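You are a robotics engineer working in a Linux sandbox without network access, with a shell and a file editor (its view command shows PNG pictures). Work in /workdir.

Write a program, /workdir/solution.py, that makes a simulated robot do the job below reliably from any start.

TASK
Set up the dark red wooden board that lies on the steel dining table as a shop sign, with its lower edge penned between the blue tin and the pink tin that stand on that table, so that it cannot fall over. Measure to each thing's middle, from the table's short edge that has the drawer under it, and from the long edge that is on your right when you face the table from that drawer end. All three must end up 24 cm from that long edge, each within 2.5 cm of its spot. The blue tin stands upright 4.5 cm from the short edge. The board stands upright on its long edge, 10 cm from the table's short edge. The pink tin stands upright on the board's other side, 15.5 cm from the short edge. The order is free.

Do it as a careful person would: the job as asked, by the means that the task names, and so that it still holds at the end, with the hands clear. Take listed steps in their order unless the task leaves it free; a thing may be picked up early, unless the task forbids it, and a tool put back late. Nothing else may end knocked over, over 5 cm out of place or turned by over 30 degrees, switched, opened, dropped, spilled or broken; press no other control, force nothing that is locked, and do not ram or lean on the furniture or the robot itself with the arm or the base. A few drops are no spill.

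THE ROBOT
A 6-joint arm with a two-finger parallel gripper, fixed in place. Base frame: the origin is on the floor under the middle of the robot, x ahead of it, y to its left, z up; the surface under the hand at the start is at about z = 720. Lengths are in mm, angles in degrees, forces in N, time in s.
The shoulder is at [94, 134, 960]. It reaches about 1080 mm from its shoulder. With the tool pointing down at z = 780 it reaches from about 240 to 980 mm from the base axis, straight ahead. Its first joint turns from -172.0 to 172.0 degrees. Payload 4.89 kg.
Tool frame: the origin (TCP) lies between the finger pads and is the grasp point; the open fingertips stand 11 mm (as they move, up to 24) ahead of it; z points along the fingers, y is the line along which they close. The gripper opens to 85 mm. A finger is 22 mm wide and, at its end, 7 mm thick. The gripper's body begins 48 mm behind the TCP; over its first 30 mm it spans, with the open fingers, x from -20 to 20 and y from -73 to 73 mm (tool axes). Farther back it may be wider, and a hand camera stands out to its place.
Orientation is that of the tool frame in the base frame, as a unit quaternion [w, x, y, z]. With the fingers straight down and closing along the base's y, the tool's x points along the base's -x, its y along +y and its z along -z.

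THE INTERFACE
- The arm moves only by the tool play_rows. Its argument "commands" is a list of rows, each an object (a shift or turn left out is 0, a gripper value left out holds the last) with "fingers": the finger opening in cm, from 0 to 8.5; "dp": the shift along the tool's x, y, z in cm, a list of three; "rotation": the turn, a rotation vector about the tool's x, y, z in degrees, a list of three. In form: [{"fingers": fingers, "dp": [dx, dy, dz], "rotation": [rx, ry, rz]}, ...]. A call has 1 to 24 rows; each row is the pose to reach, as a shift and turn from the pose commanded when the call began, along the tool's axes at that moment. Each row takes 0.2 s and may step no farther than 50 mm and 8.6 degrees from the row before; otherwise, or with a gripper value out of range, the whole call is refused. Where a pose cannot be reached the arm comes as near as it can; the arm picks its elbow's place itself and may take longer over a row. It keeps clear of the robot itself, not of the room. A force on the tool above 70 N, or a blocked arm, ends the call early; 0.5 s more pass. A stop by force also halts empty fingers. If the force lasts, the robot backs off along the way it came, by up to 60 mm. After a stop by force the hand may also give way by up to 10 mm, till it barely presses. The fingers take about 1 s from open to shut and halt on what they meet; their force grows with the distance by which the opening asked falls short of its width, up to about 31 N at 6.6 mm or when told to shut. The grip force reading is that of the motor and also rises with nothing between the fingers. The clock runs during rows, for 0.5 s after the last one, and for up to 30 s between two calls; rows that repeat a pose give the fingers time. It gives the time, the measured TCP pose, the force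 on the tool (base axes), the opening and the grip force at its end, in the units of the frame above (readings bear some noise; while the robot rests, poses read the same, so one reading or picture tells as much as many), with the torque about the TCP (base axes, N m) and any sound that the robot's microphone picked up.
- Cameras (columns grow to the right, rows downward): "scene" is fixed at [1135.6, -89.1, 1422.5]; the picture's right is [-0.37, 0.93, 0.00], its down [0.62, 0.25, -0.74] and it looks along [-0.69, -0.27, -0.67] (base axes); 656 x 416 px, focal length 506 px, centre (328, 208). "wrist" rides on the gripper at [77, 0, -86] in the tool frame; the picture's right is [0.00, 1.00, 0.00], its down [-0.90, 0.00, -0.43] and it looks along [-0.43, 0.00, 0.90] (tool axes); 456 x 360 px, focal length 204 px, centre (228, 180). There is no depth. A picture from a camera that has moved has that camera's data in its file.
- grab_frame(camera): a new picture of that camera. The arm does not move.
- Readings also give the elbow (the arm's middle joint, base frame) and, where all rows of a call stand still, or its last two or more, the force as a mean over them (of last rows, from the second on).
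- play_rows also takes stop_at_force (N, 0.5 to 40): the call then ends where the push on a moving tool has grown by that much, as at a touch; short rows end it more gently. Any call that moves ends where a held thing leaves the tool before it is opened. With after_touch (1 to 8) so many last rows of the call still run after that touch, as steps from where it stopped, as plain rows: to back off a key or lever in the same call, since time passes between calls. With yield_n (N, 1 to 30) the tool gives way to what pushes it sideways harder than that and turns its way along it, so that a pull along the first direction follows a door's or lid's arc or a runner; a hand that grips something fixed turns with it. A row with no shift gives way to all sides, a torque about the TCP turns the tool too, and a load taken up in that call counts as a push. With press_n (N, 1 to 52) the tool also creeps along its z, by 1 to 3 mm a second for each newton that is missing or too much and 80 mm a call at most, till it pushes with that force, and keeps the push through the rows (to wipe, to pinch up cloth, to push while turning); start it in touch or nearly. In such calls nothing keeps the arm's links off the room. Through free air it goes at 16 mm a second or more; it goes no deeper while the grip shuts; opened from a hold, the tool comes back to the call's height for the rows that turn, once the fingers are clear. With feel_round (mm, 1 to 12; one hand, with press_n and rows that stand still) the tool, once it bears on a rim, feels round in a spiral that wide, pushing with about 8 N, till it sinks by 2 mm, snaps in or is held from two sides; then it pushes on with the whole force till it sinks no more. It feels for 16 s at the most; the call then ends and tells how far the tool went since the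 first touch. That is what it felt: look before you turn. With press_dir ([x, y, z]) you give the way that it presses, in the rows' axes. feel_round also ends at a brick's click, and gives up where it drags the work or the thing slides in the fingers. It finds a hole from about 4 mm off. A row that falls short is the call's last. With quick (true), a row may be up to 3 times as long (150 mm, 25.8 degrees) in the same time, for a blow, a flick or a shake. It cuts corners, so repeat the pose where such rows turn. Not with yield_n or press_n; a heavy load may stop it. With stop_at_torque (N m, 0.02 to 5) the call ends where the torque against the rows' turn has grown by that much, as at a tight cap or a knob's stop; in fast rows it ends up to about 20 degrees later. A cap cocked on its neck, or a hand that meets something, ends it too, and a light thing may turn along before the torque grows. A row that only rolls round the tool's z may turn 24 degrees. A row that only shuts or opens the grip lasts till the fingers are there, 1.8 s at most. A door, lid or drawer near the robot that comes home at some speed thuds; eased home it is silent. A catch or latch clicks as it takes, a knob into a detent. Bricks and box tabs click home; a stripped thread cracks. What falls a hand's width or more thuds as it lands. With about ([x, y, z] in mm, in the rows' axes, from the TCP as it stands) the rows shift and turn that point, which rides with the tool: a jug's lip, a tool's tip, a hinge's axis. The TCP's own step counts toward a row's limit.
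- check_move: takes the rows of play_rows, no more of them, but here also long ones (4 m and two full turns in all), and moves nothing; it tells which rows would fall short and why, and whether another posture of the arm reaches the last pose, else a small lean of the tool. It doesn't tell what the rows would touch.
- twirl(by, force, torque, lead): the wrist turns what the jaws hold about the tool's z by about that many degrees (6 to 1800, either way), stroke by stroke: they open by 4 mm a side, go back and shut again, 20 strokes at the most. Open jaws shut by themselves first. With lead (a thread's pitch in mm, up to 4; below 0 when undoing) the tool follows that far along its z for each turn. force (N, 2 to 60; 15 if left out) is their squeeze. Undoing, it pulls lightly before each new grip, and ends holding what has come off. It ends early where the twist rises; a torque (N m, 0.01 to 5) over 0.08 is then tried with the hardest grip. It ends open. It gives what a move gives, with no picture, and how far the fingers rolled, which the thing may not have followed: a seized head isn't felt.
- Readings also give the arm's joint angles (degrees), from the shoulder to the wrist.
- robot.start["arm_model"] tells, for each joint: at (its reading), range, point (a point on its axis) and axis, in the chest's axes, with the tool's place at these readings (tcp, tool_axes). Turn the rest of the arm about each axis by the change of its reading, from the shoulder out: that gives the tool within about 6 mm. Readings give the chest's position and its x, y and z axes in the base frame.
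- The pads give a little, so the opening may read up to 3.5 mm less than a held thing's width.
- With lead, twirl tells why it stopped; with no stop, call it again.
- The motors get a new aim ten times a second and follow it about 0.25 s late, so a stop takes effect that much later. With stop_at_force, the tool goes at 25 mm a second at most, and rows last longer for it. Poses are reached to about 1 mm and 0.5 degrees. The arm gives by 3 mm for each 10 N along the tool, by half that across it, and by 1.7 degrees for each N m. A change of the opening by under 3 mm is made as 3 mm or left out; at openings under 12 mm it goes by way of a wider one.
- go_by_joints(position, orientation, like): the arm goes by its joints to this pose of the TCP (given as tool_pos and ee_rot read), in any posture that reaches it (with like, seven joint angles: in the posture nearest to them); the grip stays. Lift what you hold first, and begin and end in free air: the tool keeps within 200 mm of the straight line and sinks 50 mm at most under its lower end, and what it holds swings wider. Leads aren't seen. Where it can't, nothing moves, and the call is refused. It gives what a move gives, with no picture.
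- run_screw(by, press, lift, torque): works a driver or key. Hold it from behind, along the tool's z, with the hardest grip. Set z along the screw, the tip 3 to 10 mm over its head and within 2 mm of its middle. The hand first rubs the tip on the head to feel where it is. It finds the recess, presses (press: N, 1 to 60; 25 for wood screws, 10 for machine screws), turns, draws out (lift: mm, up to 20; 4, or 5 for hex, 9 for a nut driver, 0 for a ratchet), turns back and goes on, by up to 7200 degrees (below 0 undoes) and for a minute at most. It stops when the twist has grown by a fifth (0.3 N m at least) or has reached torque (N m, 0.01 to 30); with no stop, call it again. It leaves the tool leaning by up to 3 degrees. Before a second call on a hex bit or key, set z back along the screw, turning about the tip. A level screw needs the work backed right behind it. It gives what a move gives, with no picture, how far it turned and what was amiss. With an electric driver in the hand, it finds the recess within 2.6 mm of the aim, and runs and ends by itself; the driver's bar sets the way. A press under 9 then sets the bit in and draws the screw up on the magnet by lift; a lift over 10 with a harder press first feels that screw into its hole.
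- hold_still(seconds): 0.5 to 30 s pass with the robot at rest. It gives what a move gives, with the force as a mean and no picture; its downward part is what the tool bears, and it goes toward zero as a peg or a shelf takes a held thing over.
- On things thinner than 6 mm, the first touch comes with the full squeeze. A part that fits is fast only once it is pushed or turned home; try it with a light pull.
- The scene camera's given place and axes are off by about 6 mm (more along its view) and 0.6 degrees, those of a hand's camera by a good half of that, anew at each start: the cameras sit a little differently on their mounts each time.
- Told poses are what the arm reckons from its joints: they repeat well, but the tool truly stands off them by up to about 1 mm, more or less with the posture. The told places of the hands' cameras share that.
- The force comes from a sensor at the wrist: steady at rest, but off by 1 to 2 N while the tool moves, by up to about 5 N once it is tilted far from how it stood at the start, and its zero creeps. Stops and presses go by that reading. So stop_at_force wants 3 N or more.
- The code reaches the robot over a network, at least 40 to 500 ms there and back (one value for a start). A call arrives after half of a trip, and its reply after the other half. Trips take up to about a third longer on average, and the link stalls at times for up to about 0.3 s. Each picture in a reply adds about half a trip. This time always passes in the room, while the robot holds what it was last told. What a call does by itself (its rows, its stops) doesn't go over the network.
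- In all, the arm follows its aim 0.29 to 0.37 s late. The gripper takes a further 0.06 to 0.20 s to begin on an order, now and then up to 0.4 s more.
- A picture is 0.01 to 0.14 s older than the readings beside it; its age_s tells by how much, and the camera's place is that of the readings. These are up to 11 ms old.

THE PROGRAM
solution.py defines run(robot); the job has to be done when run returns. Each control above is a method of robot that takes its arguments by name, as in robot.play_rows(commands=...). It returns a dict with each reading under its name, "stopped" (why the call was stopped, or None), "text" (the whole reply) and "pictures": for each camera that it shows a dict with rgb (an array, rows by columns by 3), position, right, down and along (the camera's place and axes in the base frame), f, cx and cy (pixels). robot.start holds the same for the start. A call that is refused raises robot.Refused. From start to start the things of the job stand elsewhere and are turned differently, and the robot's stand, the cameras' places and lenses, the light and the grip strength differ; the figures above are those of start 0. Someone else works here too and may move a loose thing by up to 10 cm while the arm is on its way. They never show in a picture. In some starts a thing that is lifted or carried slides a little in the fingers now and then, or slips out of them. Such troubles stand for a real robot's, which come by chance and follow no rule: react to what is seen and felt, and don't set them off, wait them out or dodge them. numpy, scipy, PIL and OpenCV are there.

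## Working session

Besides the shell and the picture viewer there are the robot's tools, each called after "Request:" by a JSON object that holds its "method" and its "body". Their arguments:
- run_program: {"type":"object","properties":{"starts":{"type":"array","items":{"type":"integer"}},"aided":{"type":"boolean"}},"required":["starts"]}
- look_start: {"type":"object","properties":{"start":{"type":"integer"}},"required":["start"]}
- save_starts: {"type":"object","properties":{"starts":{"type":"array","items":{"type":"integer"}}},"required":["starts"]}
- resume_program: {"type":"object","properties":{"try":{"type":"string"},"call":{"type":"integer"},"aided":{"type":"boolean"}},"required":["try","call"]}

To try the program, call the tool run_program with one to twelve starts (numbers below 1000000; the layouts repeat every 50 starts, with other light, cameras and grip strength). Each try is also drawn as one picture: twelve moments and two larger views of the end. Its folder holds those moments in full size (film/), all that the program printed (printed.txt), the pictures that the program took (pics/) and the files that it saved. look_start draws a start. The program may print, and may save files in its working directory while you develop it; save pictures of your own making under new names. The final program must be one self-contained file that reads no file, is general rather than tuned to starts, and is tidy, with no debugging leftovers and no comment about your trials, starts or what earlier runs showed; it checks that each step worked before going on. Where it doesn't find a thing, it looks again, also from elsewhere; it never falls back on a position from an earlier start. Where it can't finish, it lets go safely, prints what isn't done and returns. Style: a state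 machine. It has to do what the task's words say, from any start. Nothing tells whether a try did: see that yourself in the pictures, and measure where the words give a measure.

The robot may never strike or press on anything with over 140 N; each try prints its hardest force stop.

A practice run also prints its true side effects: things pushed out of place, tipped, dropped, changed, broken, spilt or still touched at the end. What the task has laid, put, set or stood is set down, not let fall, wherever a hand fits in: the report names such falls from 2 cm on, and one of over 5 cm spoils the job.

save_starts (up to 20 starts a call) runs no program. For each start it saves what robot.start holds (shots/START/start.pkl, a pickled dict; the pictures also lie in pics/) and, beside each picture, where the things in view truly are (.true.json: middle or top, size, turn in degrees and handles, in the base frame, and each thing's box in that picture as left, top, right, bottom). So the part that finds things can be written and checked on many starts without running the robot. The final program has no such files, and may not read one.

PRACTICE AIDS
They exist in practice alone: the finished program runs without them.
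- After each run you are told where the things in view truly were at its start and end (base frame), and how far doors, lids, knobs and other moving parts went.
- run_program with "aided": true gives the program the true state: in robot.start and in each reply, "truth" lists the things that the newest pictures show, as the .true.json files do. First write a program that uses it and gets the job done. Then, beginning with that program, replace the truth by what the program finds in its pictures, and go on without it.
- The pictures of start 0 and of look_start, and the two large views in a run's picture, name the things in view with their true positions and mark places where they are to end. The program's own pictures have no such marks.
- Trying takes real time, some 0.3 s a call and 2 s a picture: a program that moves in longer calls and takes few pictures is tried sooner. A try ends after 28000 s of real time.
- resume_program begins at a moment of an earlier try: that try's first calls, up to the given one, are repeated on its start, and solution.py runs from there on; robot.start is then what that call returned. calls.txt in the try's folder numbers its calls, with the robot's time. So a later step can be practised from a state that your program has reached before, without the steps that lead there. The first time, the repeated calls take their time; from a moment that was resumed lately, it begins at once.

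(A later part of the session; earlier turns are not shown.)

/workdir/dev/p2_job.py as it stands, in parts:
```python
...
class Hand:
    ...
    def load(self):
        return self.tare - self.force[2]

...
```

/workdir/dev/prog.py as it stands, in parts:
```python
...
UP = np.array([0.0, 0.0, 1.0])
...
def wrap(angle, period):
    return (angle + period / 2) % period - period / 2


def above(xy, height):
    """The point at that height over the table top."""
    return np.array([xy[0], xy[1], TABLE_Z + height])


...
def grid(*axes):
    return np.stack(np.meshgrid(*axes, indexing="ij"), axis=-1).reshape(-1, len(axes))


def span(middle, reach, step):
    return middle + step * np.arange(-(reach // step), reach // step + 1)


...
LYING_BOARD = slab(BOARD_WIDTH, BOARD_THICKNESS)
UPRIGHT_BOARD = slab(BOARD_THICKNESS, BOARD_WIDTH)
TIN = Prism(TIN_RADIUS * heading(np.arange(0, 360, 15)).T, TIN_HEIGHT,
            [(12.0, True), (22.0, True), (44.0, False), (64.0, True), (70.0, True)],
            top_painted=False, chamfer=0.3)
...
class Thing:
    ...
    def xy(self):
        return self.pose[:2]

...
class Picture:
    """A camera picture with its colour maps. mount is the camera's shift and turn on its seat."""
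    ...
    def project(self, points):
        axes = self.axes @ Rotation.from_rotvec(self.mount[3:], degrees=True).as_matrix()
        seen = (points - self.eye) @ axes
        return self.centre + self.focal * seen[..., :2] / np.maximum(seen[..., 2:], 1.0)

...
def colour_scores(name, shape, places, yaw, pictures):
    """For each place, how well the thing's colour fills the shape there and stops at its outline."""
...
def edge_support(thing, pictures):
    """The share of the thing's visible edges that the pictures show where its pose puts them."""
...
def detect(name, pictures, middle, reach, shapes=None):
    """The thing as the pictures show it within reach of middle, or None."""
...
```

```bash
cd /workdir/dev && cat p3_dev.py stage1.py build.sh; ls /workdir/runs | tail -30
```

```text
# ======== development hooks ========
import pickle, time
np.set_printoptions(precision=1, suppress=True, linewidth=200)
_NM={'board':'altar tablet','blue tin':'sardines tin','pink tin':'lychees tin'}
class _Spy:
    def __init__(s, robot):
        s.r=robot; s.start=robot.start; s.Refused=robot.Refused; s.views=[]; s.last=robot.start; s.T={}; s.state=''; s.lines=[]; s.calls=0; s.note(robot.start)
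    def note(s,rep):
        for t in rep.get('truth') or []: s.T[t['name']]=t
    def tr(s):
        return ' '.join(f"{n[:2]}{[int(v) for v in s.T[m]['centre']]}{s.T[m]['yaw']:.0f}/{s.T[m]['tilt']}" for n,m in _NM.items() if m in s.T)
    def play_rows(s,**k):
        s.calls+=1; rep=s.r.play_rows(**k); s.last=rep; s.note(rep)
        s.lines.append(f"{s.calls} {s.state} t{rep['time_s']} {rep['tool_pos']} F{rep['force']} o{rep['opening']}/{rep['finger_force']} {s.tr()} {(rep['stopped'] or '')[:60]}")
        return rep
    def check_move(s,**k):
        s.calls+=1; return s.r.check_move(**k)
    def grab_frame(s,camera):
        s.calls+=1; rep=s.r.grab_frame(camera=camera); s.note(rep); w,x,y,z=s.last['ee_rot']
        s.views.append(dict(cam=camera,pic=rep['pictures'][camera],p=np.array(s.last['tool_pos']),R=Rotation.from_quat([x,y,z,w]).as_matrix(),opening=s.last['opening'],truth=list(s.T.values()),state=s.state,mount=s.job.hand.mount.copy()))
        return rep
_detect=detect
def run(robot):
    global detect
    spy=_Spy(robot); job=spy.job=SignJob(spy); seq=[]
    def detect(name,pictures,middle,reach,*a,**k):
        th=_detect(name,pictures,middle,reach,*a,**k); t=spy.T.get(_NM[name])
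        err=None if th is None else (th.pose-[*t['centre'][:2],0] if t else th.pose)
        spy.lines.append(f"   detect {name} view{len(spy.views)-1} {'U' if th is not None and th.shape is UPRIGHT_BOARD else ''} err {err}")
        return th
    for st in State:
        n=st.name.lower()
        if hasattr(job,n):
            def mk(f,n):
                def g():
                    spy.state=n
                    if n!='plan': seq.append(f"{n}@{spy.last['time_s']:.0f}")
                    try: return f()
                    except Setback as e:
                        spy.lines.append(f'   SETBACK {e}'); raise
                return g
            setattr(job,n,mk(getattr(job,n),n))
    if '_stage' in globals(): _stage(job,spy)
    try: job.run()
    finally:
        pickle.dump(spy.views,open('views.pkl','wb')); open('trace.txt','w').write('\n'.join(spy.lines)+'\n')
        print(' '.join(seq))
        if job.table is not None: print('table',job.table.pose,'mount',job.hand.mount,'lane',job.lane)

def _stage(job,spy):
    hand=job.hand
    key=tuple(int(round(v)) for v in spy.T['sardines tin']['centre'][:2])
    def near(x,y): return abs(key[0]-x)<3 and abs(key[1]-y)<3
    def bt():
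        t=spy.T['altar tablet']; return np.array([*t['centre'][:2],wrap(t['yaw']+90,360)])
    def put(name,u,v):
        lean=job.pick_tin(name,-60.0)
        route,_=plan_route(hand.position[:2],job.spot(u,v),job.carry_room(name))
        job.carry(name,route,hand.yaw,lean,100.); job.set_down(OPEN); job.find(name)
    def retry(f,*a):
        for _ in range(6):
            try: return f(*a)
            except Setback as e: print('stage:',e); job.recover()
    def forget():
        hand.rise(175.); job.things={}; job.table=job.lane=None; print('staged',spy.tr(),'t',spy.last['time_s'])
    def spin(goal):
        for k in range(9):
            b=bt()
            if b[2]>goal-6: break
            s=1 if b[1]>-350 else -1; s=-s if b[2]<30 and k%2 else s
            a,e=to_base(b,[s*95,s*66,0])[:2],to_base(b,[s*35,s*66,0])[:2]
            yaw=wrap(b[2],180)
            hand.travel(above(a,125),wrap(yaw,90)); hand.set_fingers(0.); hand.lower(31.,8.)
            hand.follow([(above(e,31.),hand.axes)],50.); hand.rise(125.)
    def after(name,count,f):
        g=getattr(job,name); n=[0]
        def h():
            r=g(); n[0]+=1
            if n[0]==count: f(); print('staged',spy.tr(),'t',spy.last['time_s'])
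            return r
        setattr(job,name,h)
    if near(727,-581):      # 1: tin at the start of the lane
        job.survey(); retry(put,'blue tin',230,250); forget()
    elif near(700,-467):    # 2: both tins on their goals first
        job.survey(); retry(put,'blue tin',45,240); retry(put,'pink tin',155,240); forget()
    elif near(760,-572):    # 3
        spin(35); forget()
    elif near(681,-622):    # 10
        spin(80); forget()
    elif near(694,-509):    # 6: board knocked flat after the blue tin
        def knock():
            b=bt(); hand.travel(above(b[:2]+[-40,0],150),0.); hand.set_fingers(0.); hand.lower(130.,8.)
            hand.follow([(above(b[:2]+[40,0],130),hand.axes)],60.); hand.rise(175.); hand.set_fingers(85.)
        after('place_tin',1,knock)
    elif near(690,-546):    # 9: board lost in mid tilt
        play=spy.play_rows; st=dict(n=0)
        def p(**k):
            if spy.state=='raise_board' and hand.holds(22.) and st['n']==0 and len(k['commands'])>8:
                st['n']=1; c=k['commands']; c=c[:len(c)*2//3]; c.append(dict(c[-1],fingers=6.0)); c+= [dict(c[-1])]*2
                r=play(commands=c); r['stopped']='staged loss'; return r
            return play(**k)
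        spy.play_rows=p
    elif near(700,-550):    # 13: upright board moved behind the job's back
        def move():
            b=bt(); hand.travel(above(b[:2],165),-90.); hand.set_fingers(55.); hand.lower(113.,8.); job.grasp('board',22.,8.)
            hand.move([(above(b[:2]+[10,-85],hand.height),hand.axes)],50.); job.set_down(55.)
        after('raise_board',1,move)
    elif near(680,-552):    # 15: tin close in front of the board
        job.survey(); retry(put,'blue tin',310,330); forget()
#!/bin/bash
cd /workdir/dev
if [ "$1" = final ]; then cat p1_vision.py p2_job.py > ../solution.py; else cat p1_vision.py p2_job.py p3_dev.py $2 > ../solution.py; fi
cat p1_vision.py p2_job.py > prog.py
python3 -c "import ast;ast.parse(open('../solution.py').read());import prog"
011_start1
011_start10
011_start13
011_start15
011_start17
011_start18
011_start19
011_start20
011_start4
011_start6
011_start75
011_start9
012_start1
012_start10
012_start13
012_start15
012_start2
012_start3
012_start6
012_start9
013_start10
013_start13
013_start22
013_start23
013_start24
013_start27
013_start29
013_start6
013_start61
013_start66
```

```bash
cd /workdir/dev && sed -n 325,362p p2_job.py; for d in /workdir/runs/013_*; do echo "== $d"; cat $d/printed.txt | cut -c1-400; done
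```

```text
                return State.PLACE_TIN
        return State.INSPECT

    def push_start(self, board):
        """The u from which the board is pushed; a slanting one needs a longer run."""
        return self.PUSH_START_U + 4.0 * min(abs(self.slant(board)), 30.0)

    def drag_board(self):
        """Press the fingertips on the lying board and slide it to the start of the lane."""
        hand, yaw = self.hand, wrap(self.things["board"].pose[2], 90)
        board = self.hover("board", yaw)
        self.watch_others("board")

        def room(places):
            tins = [board.distance(self.things[name].xy - places + board.xy) - TIN_RADIUS for name in TINS]
            return np.minimum(np.min(tins, axis=0), self.uv(places).min(axis=-1) - 80.0)

        route, passed = plan_route(board.xy, self.spot(self.push_start(board), self.lane), room)
        if self.tin_in_the_way([board.moved(xy) for xy in passed]):
            return State.PARK_TIN
        contact = BOARD_THICKNESS + FINGERTIP
        if not hand.lower(contact - 7.0, 5.0) or abs(hand.height - contact) > 6.0:
            raise Setback("the fingertips did not land on the board")
        thing = self.spotted("board", hand.picture())
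        if thing is None or np.linalg.norm(thing.xy - hand.position[:2]) > 15.0:
            raise Setback("the board is not centred under the fingertips")
        hand.follow([(hand.position, hand.axes)], press_n=8.0)
        for xy in route:
            if not hand.follow([(above(xy, hand.height), pointing_down(yaw))], 75.0, press_n=8.0):
                break
        self.things["board"] = board.moved(hand.position[:2])
        hand.rise(Hand.HOVER)
        if not self.spotted("board", hand.picture()):
            raise Setback("the board did not come along")
        return State.PLAN

    def push_board(self):
        """Push the board by its far side with both fingers, which squares it, till it overhangs."""
== /workdir/runs/013_start10
Traceback (most recent call last):
  File "solution.py", line 1113, in run
    if '_stage' in globals(): _stage(job,spy)
                              ~~~~~~^^^^^^^^^
  File "solution.py", line 1159, in _stage
    spin(80); forget()
    ~~~~^^^^
  File "solution.py", line 1144, in spin
    hand.follow([(above(e,31.),hand.axes)],50.); hand.rise(125.)
    ~~~~~~~~~~~^^^^^^^^^^^^^^^^^^^^^^^^^^^^^^^^
  File "solution.py", line 490, in follow
    raise Setback("the arm fell short of its aim")
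<run_path>.Setback: the arm fell short of its aim
== /workdir/runs/013_start13
staged bo[391, -504, 782]-90/0 bl[700, -550, 760]-90/0 pi[746, -128, 760]-17/0 t 122.3
PLACE_TIN: the blue tin is not seen where it was
PLACE_TIN: the board seems to have been moved
PLACE_TIN: the board seems to have been moved
PLACE_TIN: the board seems to have been moved
The board stands between the two tins.
survey@0 drag_board@23 push_board@46 raise_board@71 place_tin@122 recover@127 shift_board@143 place_tin@169 recover@185 place_tin@205 place_tin@258 recover@275 place_tin@296 recover@320 place_tin@339 inspect@379
table [ 279.8 -659.4   -0.1] mount [-0.7  0.5 -3.1  0.3 -0.2  0.1] lane 240.0
== /workdir/runs/013_start22
PLACE_TIN: the board seems to have been moved
PLACE_TIN: the board seems to have been moved
PLACE_TIN: the board seems to have been moved
The board stands between the two tins.
survey@0 drag_board@21 push_board@42 raise_board@64 place_tin@90 recover@104 place_tin@122 place_tin@170 recover@193 place_tin@211 recover@232 inspect@250
table [ 279.6 -710.7   -0. ] mount [-3.4 -0.1  5.3 -0.1 -0.   0.3] lane 240.0
== /workdir/runs/013_start23
PLACE_TIN: the pink tin seems to have been moved
PLACE_TIN: the blue tin has slipped
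PLACE_TIN: the board seems to have been moved
PLACE_TIN: the board seems to have been moved
PLACE_TIN: the blue tin has slipped
The board stands between the two tins.
survey@0 drag_board@22 push_board@45 raise_board@68 place_tin@96 recover@110 place_tin@130 recover@149 place_tin@166 recover@185 place_tin@204 recover@223 place_tin@242 recover@261 place_tin@278 place_tin@320 inspect@367
table [ 279.2 -658.8   -0.1] mount [-1.9  7.1 -1.5 -0.2  0.1 -0.2] lane 240.0
== /workdir/runs/013_start24
PLACE_TIN: the pink tin is not seen where it was
PLACE_TIN: the pink tin has slipped
PLACE_TIN: the board seems to have been moved
PLACE_TIN: the board seems to have been moved
PLACE_TIN: the board seems to have been moved
The board stands between the two tins.
survey@0 drag_board@26 push_board@52 raise_board@79 place_tin@110 place_tin@174 recover@181 place_tin@201 recover@224 place_tin@245 recover@267 place_tin@291 recover@309 place_tin@333 recover@361 place_tin@384 inspect@426
table [ 277.6 -760.    -0.4] mount [-0.7  1.   1.3  0.5  0.   0. ] lane 240.0
== /workdir/runs/013_start27
PLACE_TIN: the blue tin is not seen where it was
PLACE_TIN: the board seems to have been moved
PLACE_TIN: the board seems to have been moved
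PLACE_TIN: the board seems to have been moved
The board stands between the two tins.
survey@0 drag_board@23 push_board@45 raise_board@69 place_tin@97 recover@101 place_tin@117 place_tin@171 recover@193 place_tin@214 recover@238 inspect@258 place_tin@266 recover@282 inspect@302 place_tin@310 inspect@344
table [ 278.1 -710.1   -0.1] mount [  1.    1.8 -10.8   0.1   0.3   0.3] lane 240.0
== /workdir/runs/013_start29
PLACE_TIN: the blue tin has slipped
PLACE_TIN: the pink tin has slipped
PLACE_TIN: the board seems to have been moved
PLACE_TIN: the board seems to have been moved
PLACE_TIN: the board seems to have been moved
The board stands between the two tins.
survey@0 drag_board@21 push_board@42 raise_board@63 place_tin@90 recover@104 place_tin@119 place_tin@163 recover@185 place_tin@201 recover@216 place_tin@234 recover@252 place_tin@270 recover@288 place_tin@306 inspect@336
table [ 278.5 -659.4   -0.3] mount [-0.1  0.8  5.1 -0.  -0.   0.3] lane 240.0
== /workdir/runs/013_start6
staged bo[452, -470, 731]-90/90 bl[323, -471, 760]-167/0 pi[722, -58, 760]111/0 t 162.9
PLACE_TIN: the board seems to have been moved
PLACE_TIN: the board seems to have been moved
The board stands between the two tins.
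survey@0 drag_board@22 push_board@45 raise_board@69 place_tin@97 place_tin@163 recover@181 push_board@202 park_tin@202 push_board@232 raise_board@257 place_tin@285 place_tin@326 recover@359 inspect@378
table [ 281.3 -710.7    0.1] mount [ 0.5  4.7  1.2 -0.1  0.2  0.2] lane 240.0
== /workdir/runs/013_start61
PLACE_TIN: the board seems to have been moved
PLACE_TIN: the board seems to have been moved
PLACE_TIN: the board seems to have been moved
PLACE_TIN: the pink tin has slipped
PLACE_TIN: the board seems to have been moved
The board stands between the two tins.
survey@0 drag_board@25 push_board@50 raise_board@76 place_tin@106 recover@126 place_tin@148 recover@168 place_tin@190 recover@218 place_tin@239 place_tin@288 recover@311 place_tin@330 recover@348 place_tin@371 inspect@418
table [ 330.2 -710.1    0.1] mount [-0.4  3.3  1.3 -0.2  0.  -0.3] lane 240.0
== /workdir/runs/013_start66
The board stands between the two tins.
survey@0 drag_board@23 push_board@45 raise_board@68 place_tin@96 place_tin@144 inspect@190
table [ 379.2 -510.4    0.1] mount [ -1.1   5.8 -11.4  -0.    0.1   0.2] lane 240.0
```

```bash
cd /workdir/dev && cat t6.py; cat mont.py; python3 - <<'E'
import pickle
v=pickle.load(open('/workdir/runs/013_start22/views.pkl','rb'))
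print(len(v), [ (i,x['state']) for i,x in enumerate(v) if x['cam']=='scene'])
print(v[10]['truth'])
E
grep -n "SETBACK" -B6 /workdir/runs/013_start24/trace.txt | cut -c1-220 | head -60; grep -n "SETBACK" -B6 /workdir/runs/013_start27/trace.txt | cut -c1-220 | head -60
```

```text
"""Offline evaluation of tin/board detection on every saved wrist view."""
import pickle,sys,glob,numpy as np
from multiprocessing import Pool
import prog
from prog import *
cv2.setNumThreads(1)
NM={'board':'altar tablet','blue tin':'sardines tin','pink tin':'lychees tin'}
def one(r):
    out=[]
    for i,v in enumerate(pickle.load(open(r+'/views.pkl','rb'))):
        if v['cam']!='wrist' or v['p'][2]<825 or v['state']=='survey': continue
        P=Picture(v['pic'],v['mount'],gripper_boxes(v['p'],v['R'],v['opening']))
        aim=P.eye+P.axes[:,2]*(760-P.eye[2])/P.axes[2,2]
        T={t['name']:t for t in v['truth']}
        name=min(NM,key=lambda n:np.linalg.norm(np.array(T[NM[n]]['centre'][:2])-(aim[:2] if v['p'][2]>900 else v['p'][:2])))
        c=np.array(T[NM[name]]['centre'])
        if np.linalg.norm(c[:2]-aim[:2])>70: continue
        sh=TIN if name!='board' else (UPRIGHT_BOARD if c[2]>770 else LYING_BOARD)
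        th,sc=search(name,sh,[P],c[:2]+[7,-5],130)
        if th is None: out.append((r[8:],i,name,int(v['p'][2]-720),0,0,999,999)); continue
        th=snap_to_rim(th,[P]) if sh is TIN else th
        e0=np.linalg.norm(th.xy-c[:2]); fit([th],[P])
        out.append((r[8:],i,name,int(v['p'][2]-720),round(sc,2),round(edge_support(th,[P]),2),round(e0,1),round(np.linalg.norm(th.xy-c[:2]),1)))
    return out
if __name__=='__main__':
    R=sorted(sum([glob.glob('../runs/'+a+'*') for a in sys.argv[1:]],[]))
    O=sum(Pool().map(one,R),[])
    for n in NM:
        for lo,hi in ((0,130),(130,999)):
            A=np.array([o[4:] for o in O if o[2]==n and lo<=o[3]<hi],float)
            if len(A): print(n,lo,len(A),'score',np.percentile(A[:,0],[0,10,50]).round(2),'sup',np.percentile(A[:,1],[0,10,50]).round(2),'e0',np.percentile(A[:,2],[50,90,100]).round(1),'e',np.percentile(A[:,3],[50,90,100]).round(1))
    for o in O:
        if o[4]<0.4 or o[5]<0.5 or o[7]>4.5: print(*o)
import sys,pickle,numpy as np,cv2
L=pickle.load(open(sys.argv[1]+'/views.pkl','rb'))
W=[v for v in L if v['cam']=='wrist']
idx=[int(i) for i in sys.argv[2:]] or range(len(W))
ims=[cv2.putText(W[i]['pic']['rgb'].copy(),str(i),(5,15),0,0.5,(0,255,0)) for i in idx]
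while len(ims)%3: ims.append(ims[0]*0)
cv2.imwrite('/workdir/pics/t.png',np.vstack([np.hstack(ims[i:i+3]) for i in range(0,len(ims),3)])[...,::-1])
53 [(6, 'drag_board'), (16, 'place_tin'), (22, 'place_tin'), (23, 'place_tin'), (24, 'place_tin'), (25, 'place_tin'), (27, 'place_tin'), (28, 'place_tin'), (29, 'place_tin'), (34, 'place_tin'), (35, 'place_tin'), (36, 'place_tin'), (37, 'place_tin'), (44, 'place_tin'), (45, 'place_tin'), (46, 'place_tin')]
[{'name': 'sardines tin', 'centre': [723.0, -554.0, 760.0], 'size': [74.0, 74.0, 80.0], 'yaw': 101.0, 'tilt': 0, 'foot_top_z': [720.0, 800.0]}, {'name': 'dining table end', 'top': [380.0, -470.0, 720.0], 'size': [400.0, 160.0], 'yaw': -90.0}, {'name': 'altar tablet', 'centre': [355.0, -469.0, 731.0], 'size': [160.0, 22.0, 125.0], 'yaw': -90.0, 'tilt': 90, 'foot_top_z': [720.0, 742.0]}, {'name': 'lychees tin', 'centre': [740.0, -79.0, 760.0], 'size': [74.0, 74.0, 80.0], 'yaw': 10.0, 'tilt': 0, 'foot_top_z': [720.0, 800.0]}, {'name': 'used rice bowl', 'centre': [460.0, -130.0, 747.0], 'size': [112.0, 107.0, 53.0], 'yaw': -90.0, 'tilt': 0, 'foot_top_z': [720.0, 773.0]}, {'name': 'table drawer', 'centre': [442.0, -350.0, 623.0], 'handles': [[265.0, -350.0, 636.0]], 'moves': 'slides', 'axis': [-1.0, 0.0, 0.0], 'now': 0.0, 'shut_open': [0.0, 255.0]}, {'name': 'chopstick', 'centre': [1030.0, -519.0, 723.0], 'size': [230.0, 6.0, 6.0], 'yaw': 0.0, 'tilt': 0, 'foot_top_z': [720.0, 726.0]}, {'name': 'table cloth rag', 'centre': [1032.0, -351.0, 721.0], 'corners': [[1142.0, -434.0, 721.0], [1114.0, -239.0, 721.0], [917.0, -267.0, 721.0], [945.0, -462.0, 721.0]], 'top_z': 721.0, 'own_corners': [[917.0, -267.0, 721.0], [945.0, -462.0, 721.0], [1142.0, -434.0, 721.0], [1114.0, -239.0, 721.0]], 'lies_open': 1.0}]
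74-82 place_tin t170.0 [325.2, -426.9, 943.6] F[-0.1, -0.2, -0.8] o85.3/0.0 bo[380, -520, 782]-90/0 bl[323, -520, 760]-90/0 pi[723, -220, 760]139/0 
75-   detect blue tin view24  err [-0.3 -0.5  0. ]
76-84 place_tin t173.8 [349.4, -489.6, 944.7] F[-0.1, 0.1, -0.6] o85.3/0.0 bo[380, -520, 782]-90/0 bl[323, -520, 760]-90/0 pi[723, -220, 760]139/0 
77-   detect board view25 U err [-0.1 -0.4 -0.5]
78-87 place_tin t180.6 [723.6, -220.9, 833.6] F[-0.3, 0.0, -0.6] o85.3/0.1 bo[380, -520, 782]-90/0 bl[323, -520, 760]-90/0 pi[789, -204, 760]138/0 
79-   detect pink tin view26  err None
80:   SETBACK the pink tin is not seen where it was
--
93-102 place_tin t214.5 [789.2, -204.9, 774.0] F[-0.3, -0.5, -0.5] o85.3/0.0 bo[380, -520, 782]-90/0 bl[323, -520, 760]-90/0 pi[790, -203, 760]138/0 
94-104 place_tin t217.3 [789.3, -205.6, 774.2] F[-0.1, -1.0, -0.1] o73.7/22.8 bo[380, -520, 782]-90/0 bl[323, -520, 760]-90/0 pi[790, -204, 760]138/0 
95-105 place_tin t219.6 [789.8, -204.5, 803.8] F[0.1, 0.3, -5.1] o73.7/22.9 bo[380, -520, 782]-90/0 bl[323, -520, 760]-90/0 pi[790, -204, 790]138/0 
96-   detect blue tin view32  err None
97-   detect board view32 U err [ 0.5  4.2 -1.7]
98-107 place_tin t223.9 [715.6, -284.1, 805.4] F[-0.3, 1.6, 2.8] o73.7/22.8 bo[380, -520, 782]-90/0 bl[323, -520, 760]-90/0 pi[728, -283, 760]141/0 
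99:   SETBACK the pink tin has slipped
--
115-125 place_tin t263.5 [727.5, -284.3, 803.6] F[0.2, 0.3, -4.9] o73.9/23.5 bo[380, -520, 782]-90/0 bl[323, -520, 760]-90/0 pi[728, -283, 789]141/0 
116-   detect blue tin view38  err None
117-   detect board view38 U err [ 0.3  4.2 -1.7]
118-127 place_tin t267.2 [648.8, -362.7, 803.8] F[0.4, 0.2, -4.8] o73.9/22.6 bo[380, -520, 782]-90/0 bl[323, -520, 760]-90/0 pi[649, -362, 790]141/0 
119-   detect blue tin view39  err None
120-   detect board view39  err [-115.2  -93.4  -69.7]
121:   SETBACK the board seems to have been moved
--
134-142 place_tin t300.1 [648.8, -363.3, 835.9] F[0.1, 0.4, -0.7] o85.3/0.0 bo[380, -520, 782]-90/0 bl[323, -520, 760]-90/0 pi[649, -362, 760]141/0 
135-143 place_tin t304.2 [648.9, -362.7, 773.4] F[-0.4, -0.3, -0.4] o85.3/0.0 bo[380, -520, 782]-90/0 bl[323, -520, 760]-90/0 pi[649, -362, 760]141/0 
136-145 place_tin t307.0 [648.9, -362.6, 773.5] F[-0.6, 0.1, 0.5] o73.9/22.8 bo[380, -520, 782]-90/0 bl[323, -520, 760]-90/0 pi[649, -362, 760]141/0 
137-146 place_tin t309.4 [649.4, -363.0, 803.2] F[0.0, 0.3, -4.5] o73.9/22.2 bo[380, -520, 782]-90/0 bl[323, -520, 760]-90/0 pi[649, -362, 790]141/0 
138-   detect blue tin view46  err None
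139-   detect board view46 U err [ 31.5 -20.1 -41.6]
140:   SETBACK the board seems to have been moved
--
159-169 place_tin t356.9 [580.5, -415.6, 804.0] F[0.3, 0.1, -4.7] o73.9/21.9 bo[380, -520, 782]-90/0 bl[323, -520, 760]-90/0 pi[580, -415, 790]141/0 
160-   detect blue tin view54  err None
161-   detect board view54  err None
162-171 place_tin t361.0 [512.2, -468.4, 803.6] F[0.4, -0.2, -4.8] o73.9/22.9 bo[380, -520, 782]-90/0 bl[323, -520, 760]-90/0 pi[512, -468, 789]141/0 
163-   detect blue tin view55  err None
164-   detect board view55 U err [ 61.2  86.3 -76.8]
165:   SETBACK the board seems to have been moved
40-42 raise_board t91.7 [378.9, -480.9, 832.6] F[0.1, 0.2, -0.8] o60.3/0.1 bo[379, -471, 782]-90/0 bl[702, -589, 760]-173/0 pi[740, -136, 760]-69/0 
41-43 raise_board t93.8 [379.0, -480.7, 902.6] F[-0.5, 0.4, -0.7] o60.3/0.0 bo[379, -471, 782]-90/0 bl[702, -589, 760]-173/0 pi[740, -136, 760]-69/0 
42-44 raise_board t96.6 [347.9, -439.4, 943.4] F[0.4, 0.3, -0.5] o85.3/0.1 bo[379, -471, 782]-90/0 bl[702, -589, 760]-173/0 pi[740, -136, 760]-69/0 
43-   detect board view13 U err [ 0.  -0.9 -0.1]
44-47 place_tin t101.1 [702.5, -591.1, 834.6] F[0.1, -0.1, 0.2] o85.3/0.0 bo[379, -471, 782]-90/0 bl[759, -599, 760]-172/0 pi[740, -136, 760]-69/0 
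45-   detect blue tin view14  err [-0.7 -0.6  0. ]
46:   SETBACK the blue tin is not seen where it was
--
97-   detect blue tin view32  err None
98-107 place_tin t190.0 [679.0, -218.6, 804.4] F[-0.1, 0.3, -4.8] o74.1/21.9 bo[379, -471, 782]-90/0 bl[323, -470, 760]-172/0 pi[678, -219, 789]-69/0 
99-   detect board view33 U err [13.4  2.  -1.5]
100-   detect blue tin view33  err None
101-109 place_tin t193.2 [618.1, -302.6, 803.4] F[0.4, 0.0, -4.4] o74.1/21.9 bo[379, -471, 782]-90/0 bl[323, -470, 760]-172/0 pi[617, -303, 789]-69/0 
102-   detect board view34 U err [ 48.4 -14.3 -36.5]
103:   SETBACK the board seems to have been moved
--
121-   detect blue tin view41  err None
122-131 place_tin t234.0 [529.1, -386.1, 803.8] F[0.7, 0.1, -4.6] o74.1/21.6 bo[379, -471, 782]-90/0 bl[323, -470, 760]-172/0 pi[531, -386, 789]-70/1 
123-   detect board view42 U err [ 47.5 -32.4 -47. ]
124-   detect blue tin view42  err None
125-133 place_tin t238.0 [442.2, -470.6, 803.4] F[0.2, 0.0, -4.5] o74.1/21.7 bo[379, -471, 782]-90/0 bl[323, -470, 760]-172/0 pi[444, -471, 789]-70/1 
126-   detect board view43 U err [ 69.8  85.8 -74.7]
127:   SETBACK the board seems to have been moved
--
145-   detect pink tin view50  err [-2.4  1.8  0. ]
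146-154 place_tin t273.9 [442.1, -469.6, 835.1] F[0.9, -0.5, 0.0] o85.3/0.1 bo[379, -471, 782]-90/0 bl[323, -470, 760]-172/0 pi[444, -471, 760]-69/0 
147-155 place_tin t277.8 [442.0, -469.4, 774.2] F[0.1, 0.2, -0.3] o85.3/0.0 bo[379, -471, 782]-90/0 bl[323, -470, 760]-172/0 pi[444, -471, 760]-69/0 
148-157 place_tin t280.0 [441.9, -469.6, 774.6] F[-0.2, 0.9, 2.7] o74.1/22.0 bo[379, -471, 782]-90/0 bl[323, -470, 760]-172/0 pi[444, -469, 760]-69/0 
149-158 place_tin t282.1 [441.8, -469.2, 804.2] F[0.1, 0.6, -4.8] o74.1/21.5 bo[379, -471, 782]-90/0 bl[323, -470, 760]-172/0 pi[444, -469, 790]-69/0 
150-   detect board view53  err [ 81.1  36.9 -73.4]
151:   SETBACK the board seems to have been moved
```

```bash
cd /workdir/dev && cat > smont.py <<'E'
import sys,pickle,numpy as np,cv2
L=pickle.load(open(sys.argv[1]+'/views.pkl','rb'))
idx=[int(i) for i in sys.argv[2:]] or [i for i,v in enumerate(L) if v['cam']=='scene']
ims=[cv2.putText(L[i]['pic']['rgb'].copy(),str(i),(5,15),0,0.5,(0,255,0)) for i in idx]
while len(ims)%3: ims.append(ims[0]*0)
cv2.imwrite('/workdir/pics/t.png',np.vstack([np.hstack(ims[i:i+3]) for i in range(0,len(ims),3)])[...,::-1])
E
python3 smont.py ../runs/013_start22 6 16 22 23 27 29 35 37 46
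```

```text
(no output)
```

View /workdir/pics/t.png

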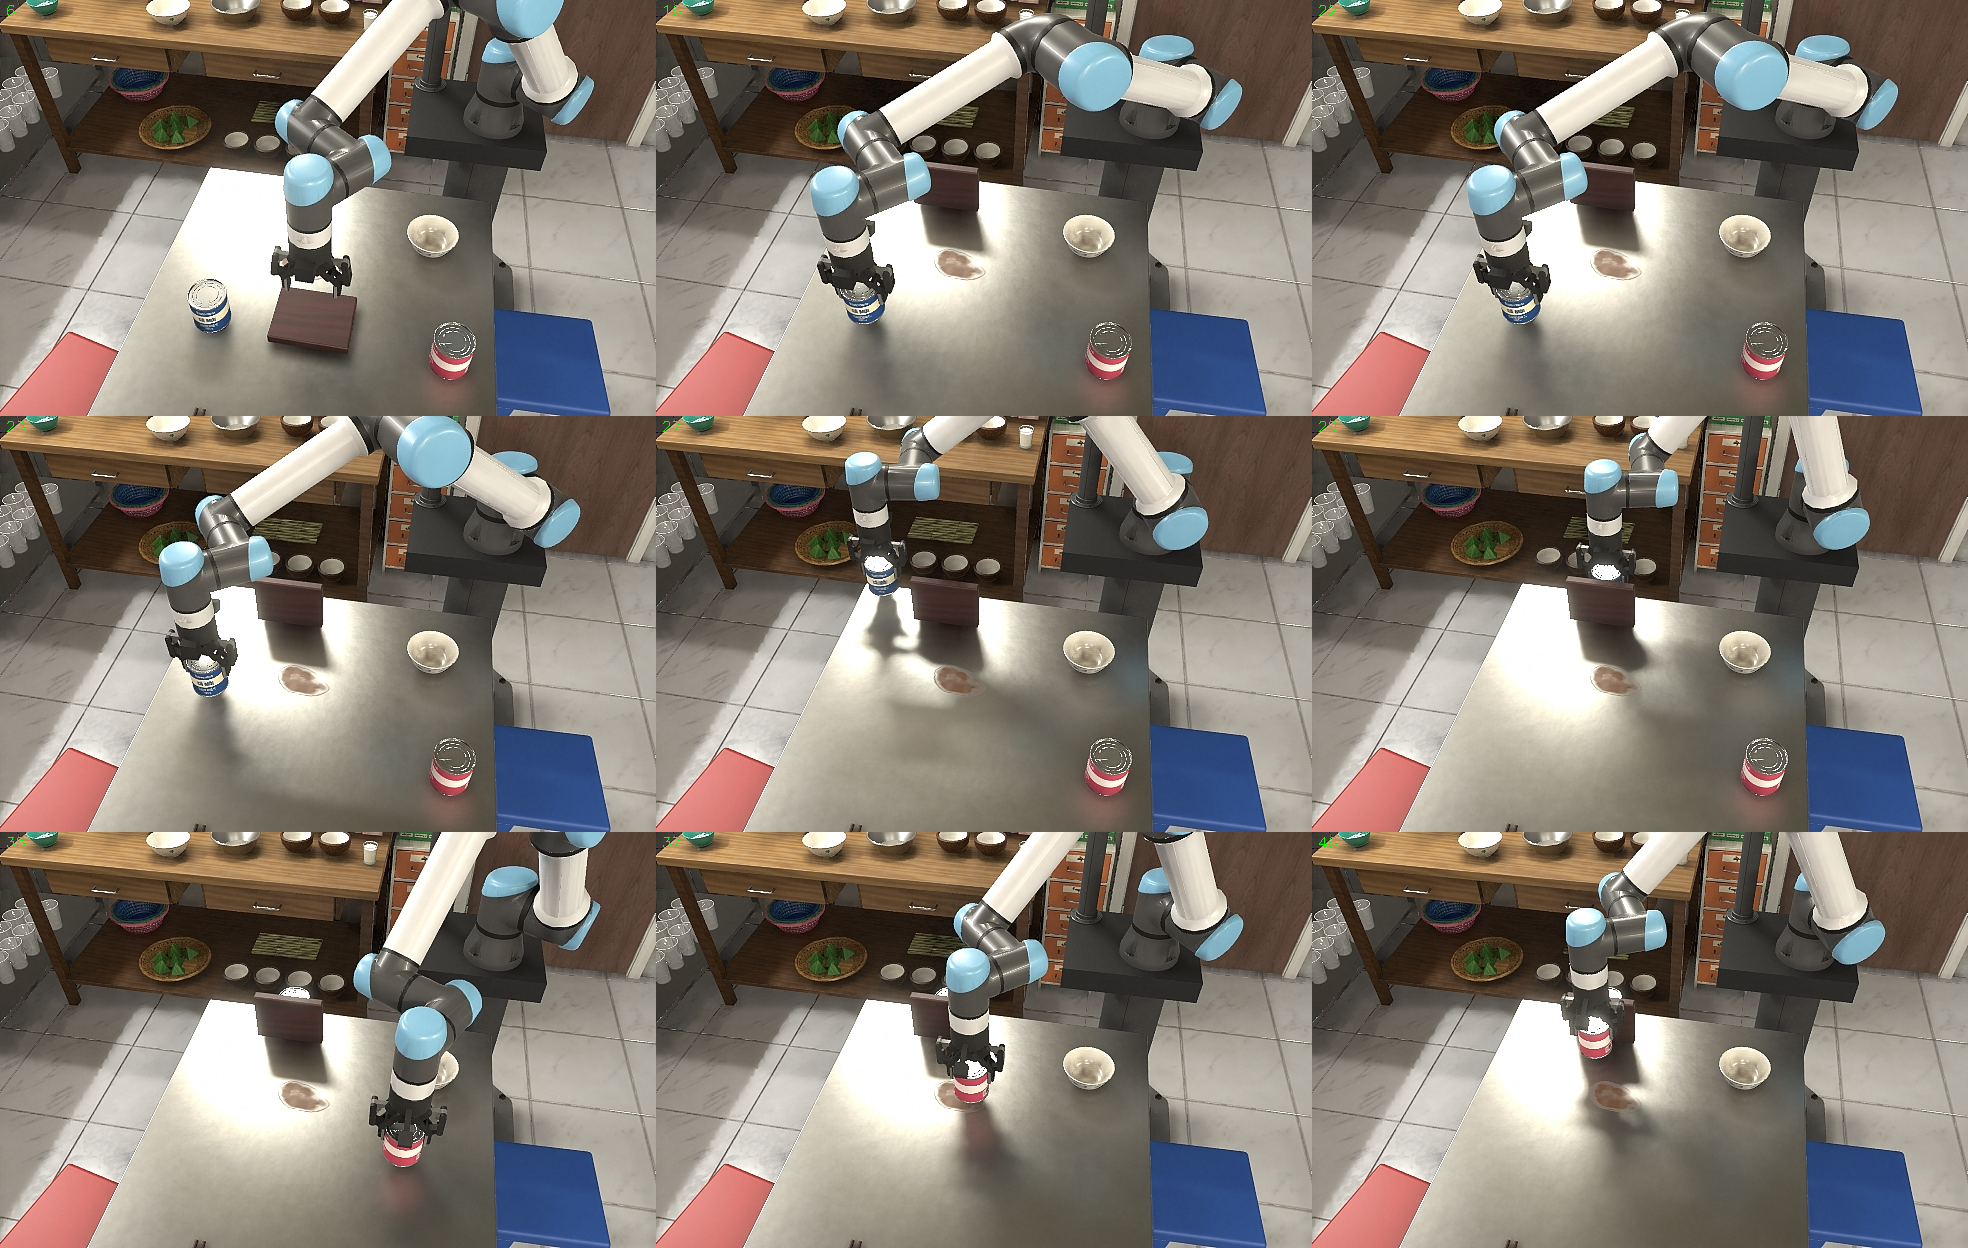

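```bash
cd /workdir/dev && cat > t8.py <<'E'
"""Offline evaluation of watch_others on scene views."""
import pickle,sys,glob,numpy as np
from multiprocessing import Pool
import prog
from prog import *
cv2.setNumThreads(1)
NM={'board':'altar tablet','blue tin':'sardines tin','pink tin':'lychees tin'}
def truth(v,name):
    t={t['name']:t for t in v['truth']}[NM[name]]; c=np.array(t['centre'])
    sh=TIN if name!='board' else (UPRIGHT_BOARD if c[2]>770 else LYING_BOARD)
    return Thing(name,sh,np.array([c[0],c[1],wrap(t['yaw']+90,180) if name=='board' else 0]))
def clearance(P,v,xy):
    column=v['p']+np.linspace(-60,350,12)[:,None]*UP
    ray=above(xy,50)-P.eye; ray/=np.linalg.norm(ray)
    return np.linalg.norm(np.cross(column-P.eye,ray),axis=1).min()
def one(r):
    out=[]
    for i,v in enumerate(pickle.load(open(r+'/views.pkl','rb'))):
        if v['cam']!='scene': continue
        P=Picture(v['pic'])
        for name in NM:
            k=truth(v,name)
            if np.linalg.norm(k.xy-v['p'][:2])<30: continue
            th=detect(name,[P],k.xy,130.)
            near=grid(span(k.xy[0],16,4),span(k.xy[1],16,4))
            s0=colour_scores(name,k.shape,near,k.pose[2],[P]).max()
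            if th is None: d,s1,sup=-1,0,0
            else:
                d=np.linalg.norm(th.xy-k.xy); s1=colour_scores(name,th.shape,th.xy[None],th.pose[2],[P])[0]; sup=edge_support(th,[P])
            out.append((r[8:],i,name,'U' if k.shape is UPRIGHT_BOARD else '-',int(clearance(P,v,k.xy)),int(d),round(s0,2),round(s1,2),round(sup,2)))
    return out
if __name__=='__main__':
    R=sorted(r for r in sum([glob.glob('../runs/'+a+'*') for a in sys.argv[1:]],[]) if glob.glob(r+'/views.pkl'))
    O=sum(Pool().map(one,R),[]); pickle.dump(O,open('t8.pkl','wb'))
    for n in NM:
        for lo,hi in ((0,60),(60,100),(100,140),(140,180),(180,240),(240,9999)):
            A=np.array([o[4:] for o in O if o[2]==n and lo<=o[4]<hi],float)
            if len(A):
                ok=(A[:,1]>=0)&(A[:,1]<=30)
                print(n,lo,len(A),'ok',ok.sum(),'none',(A[:,1]<0).sum(),'false',(A[:,1]>30).sum(),'s1 ok',np.percentile(A[ok,3],[0,10,50]).round(2) if ok.any() else '','d',A[ok,1].max() if ok.any() else '')
    for o in O:
        if o[5]>30: print(*o)
E
time python3 t8.py 013
```

```text
board 0 47 ok 9 none 11 false 27 s1 ok [0.54 0.56 0.62] d 28.0
board 60 18 ok 12 none 1 false 5 s1 ok [0.17 0.5  0.63] d 29.0
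board 100 14 ok 9 none 1 false 4 s1 ok [0.29 0.43 0.68] d 27.0
board 140 19 ok 14 none 1 false 4 s1 ok [0.33 0.55 0.66] d 28.0
board 180 18 ok 14 none 1 false 3 s1 ok [0.14 0.34 0.58] d 27.0
board 240 27 ok 19 none 2 false 6 s1 ok [0.03 0.38 0.64] d 27.0
blue tin 0 30 ok 0 none 30 false 0 s1 ok  d 
blue tin 60 6 ok 0 none 6 false 0 s1 ok  d 
blue tin 100 8 ok 4 none 4 false 0 s1 ok [0.31 0.39 0.62] d 26.0
blue tin 140 9 ok 7 none 2 false 0 s1 ok [0.34 0.37 0.69] d 21.0
blue tin 180 3 ok 2 none 1 false 0 s1 ok [0.32 0.36 0.54] d 4.0
blue tin 240 19 ok 11 none 8 false 0 s1 ok [0.19 0.33 0.42] d 21.0
pink tin 0 2 ok 0 none 2 false 0 s1 ok  d 
pink tin 60 4 ok 4 none 0 false 0 s1 ok [0.58 0.64 0.77] d 30.0
pink tin 100 1 ok 1 none 0 false 0 s1 ok [0.68 0.68 0.68] d 7.0
pink tin 140 3 ok 3 none 0 false 0 s1 ok [0.77 0.77 0.78] d 30.0
pink tin 180 6 ok 5 none 1 false 0 s1 ok [0.68 0.72 0.84] d 14.0
pink tin 240 70 ok 68 none 2 false 0 s1 ok [0.66 0.77 0.82] d 30.0
013_start13 21 board U 267 42 0.62 0.68 0.8
013_start13 27 board U 268 41 0.6 0.64 0.8
013_start13 28 board U 237 41 0.62 0.65 0.81
013_start13 29 board U 203 41 0.62 0.68 0.8
013_start13 30 board U 172 41 0.63 0.65 0.78
013_start13 32 board U 126 41 0.51 0.66 0.77
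013_start13 33 board U 51 40 0.5 0.68 0.73
013_start13 34 board U 35 41 0.57 0.64 0.77
013_start13 39 board U 35 32 0.41 0.71 0.56
013_start13 45 board U 36 34 0.43 0.71 0.64
013_start13 47 board U 33 68 0.38 0.5 0.45
013_start13 54 board U 31 72 0.36 0.57 0.47
013_start13 55 board U 34 86 0.31 0.53 0.59
013_start13 56 board U 38 55 0.2 0.37 0.47
013_start22 16 board U 174 42 0.57 0.71 0.54
013_start22 22 board U 175 41 0.57 0.71 0.53
013_start22 37 board U 46 69 0.43 0.49 0.49
013_start22 45 board U 14 56 0.19 0.26 0.52
013_start22 46 board U 18 81 0.1 0.47 0.64
013_start23 29 board U 15 155 0.13 0.59 0.55
013_start23 36 board U 83 31 0.62 0.65 0.58
013_start23 51 board U 104 33 0.64 0.69 0.62
013_start24 53 board U 43 39 0.54 0.67 0.45
013_start24 54 board U 25 51 0.29 0.61 0.45
013_start24 55 board U 3 106 0.09 0.23 0.53
013_start24 62 board U 1 106 0.1 0.19 0.55
013_start24 63 board U 27 104 0.17 0.63 0.58
013_start27 34 board U 51 50 0.44 0.68 0.48
013_start27 41 board U 51 105 0.45 0.6 0.51
013_start27 42 board U 13 56 0.19 0.52 0.58
013_start27 43 board U 27 110 0.13 0.57 0.59
013_start27 53 board U 25 129 0.15 0.71 0.45
013_start27 63 board U 25 130 0.14 0.67 0.45
013_start27 64 board U 26 110 0.12 0.58 0.59
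013_start29 40 board U 66 104 0.64 0.69 0.58
013_start29 47 board U 66 99 0.65 0.73 0.57
013_start29 48 board U 28 89 0.24 0.55 0.52
013_start29 55 board U 27 89 0.23 0.54 0.48
013_start29 56 board U 13 68 0.13 0.43 0.47
013_start61 22 board U 368 121 0.1 0.26 0.5
013_start61 29 board U 269 105 0.14 0.38 0.73
013_start61 30 board U 179 173 0.14 0.42 0.55
013_start61 36 board U 181 104 0.14 0.36 0.75
013_start61 37 board U 116 44 0.28 0.31 0.88
013_start61 40 board U 71 122 0.17 0.53 0.64
013_start61 52 board U 284 104 0.17 0.49 0.67
013_start61 58 board U 283 105 0.17 0.48 0.66
013_start61 61 board U 115 78 0.16 0.33 0.81
013_start61 62 board U 63 96 0.15 0.44 0.7
real	0m21.720s
user	0m41.312s
sys	0m0.456s
```

```bash
cd /workdir/dev && python3 - <<'E'
import pickle
v=pickle.load(open('/workdir/runs/013_start66/views.pkl','rb'))
print([ (i,x['state'][:5],int(x['p'][0]),int(x['p'][1]),int(x['p'][2]),int(x['opening'])) for i,x in enumerate(v) if x['cam']=='wrist' and x['opening']<80])
E
python3 smont.py ../runs/013_start66 $(python3 -c "
import pickle
v=pickle.load(open('/workdir/runs/013_start66/views.pkl','rb'))
print(*[i for i,x in enumerate(v) if x['cam']=='wrist' and x['opening']<80])")
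```

```text
[(20, 'place', 416, -445, 804, 73), (32, 'place', 593, -270, 803, 73)]
```

View /workdir/pics/t.png

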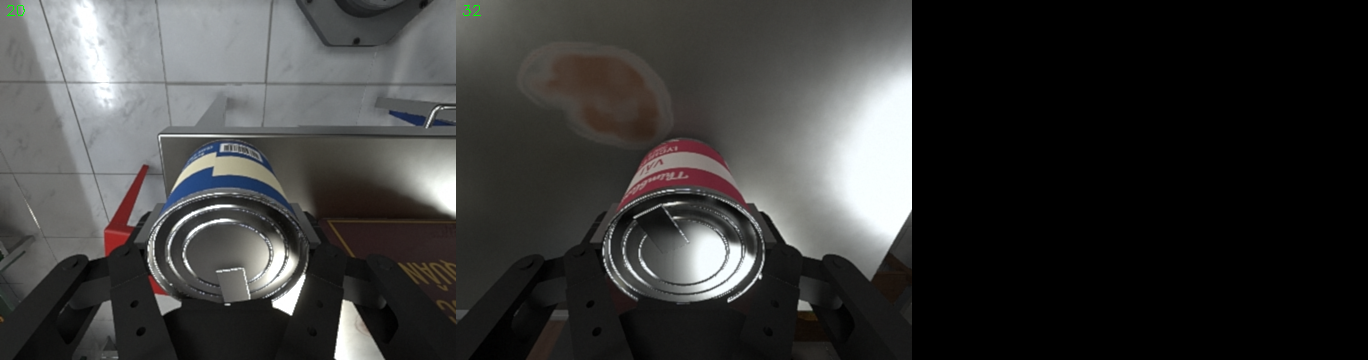

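```bash
cd /workdir/dev && python3 - <<'E'
import pickle,numpy as np,cv2
from prog import *
from t8 import *
ims=[]
for r,i in (('013_start61',29),('013_start61',52),('013_start13',27),('013_start22',16),('013_start6',None),('013_start29',None)):
    L=pickle.load(open(f'../runs/{r}/views.pkl','rb'))
    if i is None: i=[j for j,v in enumerate(L) if v['cam']=='scene'][-8]
    v=L[i]; P=Picture(v['pic']); k=truth(v,'board'); c=P.project(above(k.xy,50)).astype(int)
    sl=np.s_[max(c[1]-70,0):max(c[1]-70,0)+150,c[0]-90:c[0]+90]
    a=v['pic']['rgb'][sl]; b=np.dstack([P.colours['board'][sl]*255]*3).astype(np.uint8)
    ims.append(cv2.resize(np.vstack([a,b]),None,fx=1.8,fy=1.8))
cv2.imwrite('/workdir/pics/t.png',np.hstack(ims)[...,::-1])
E
```

```text
(no output)
```

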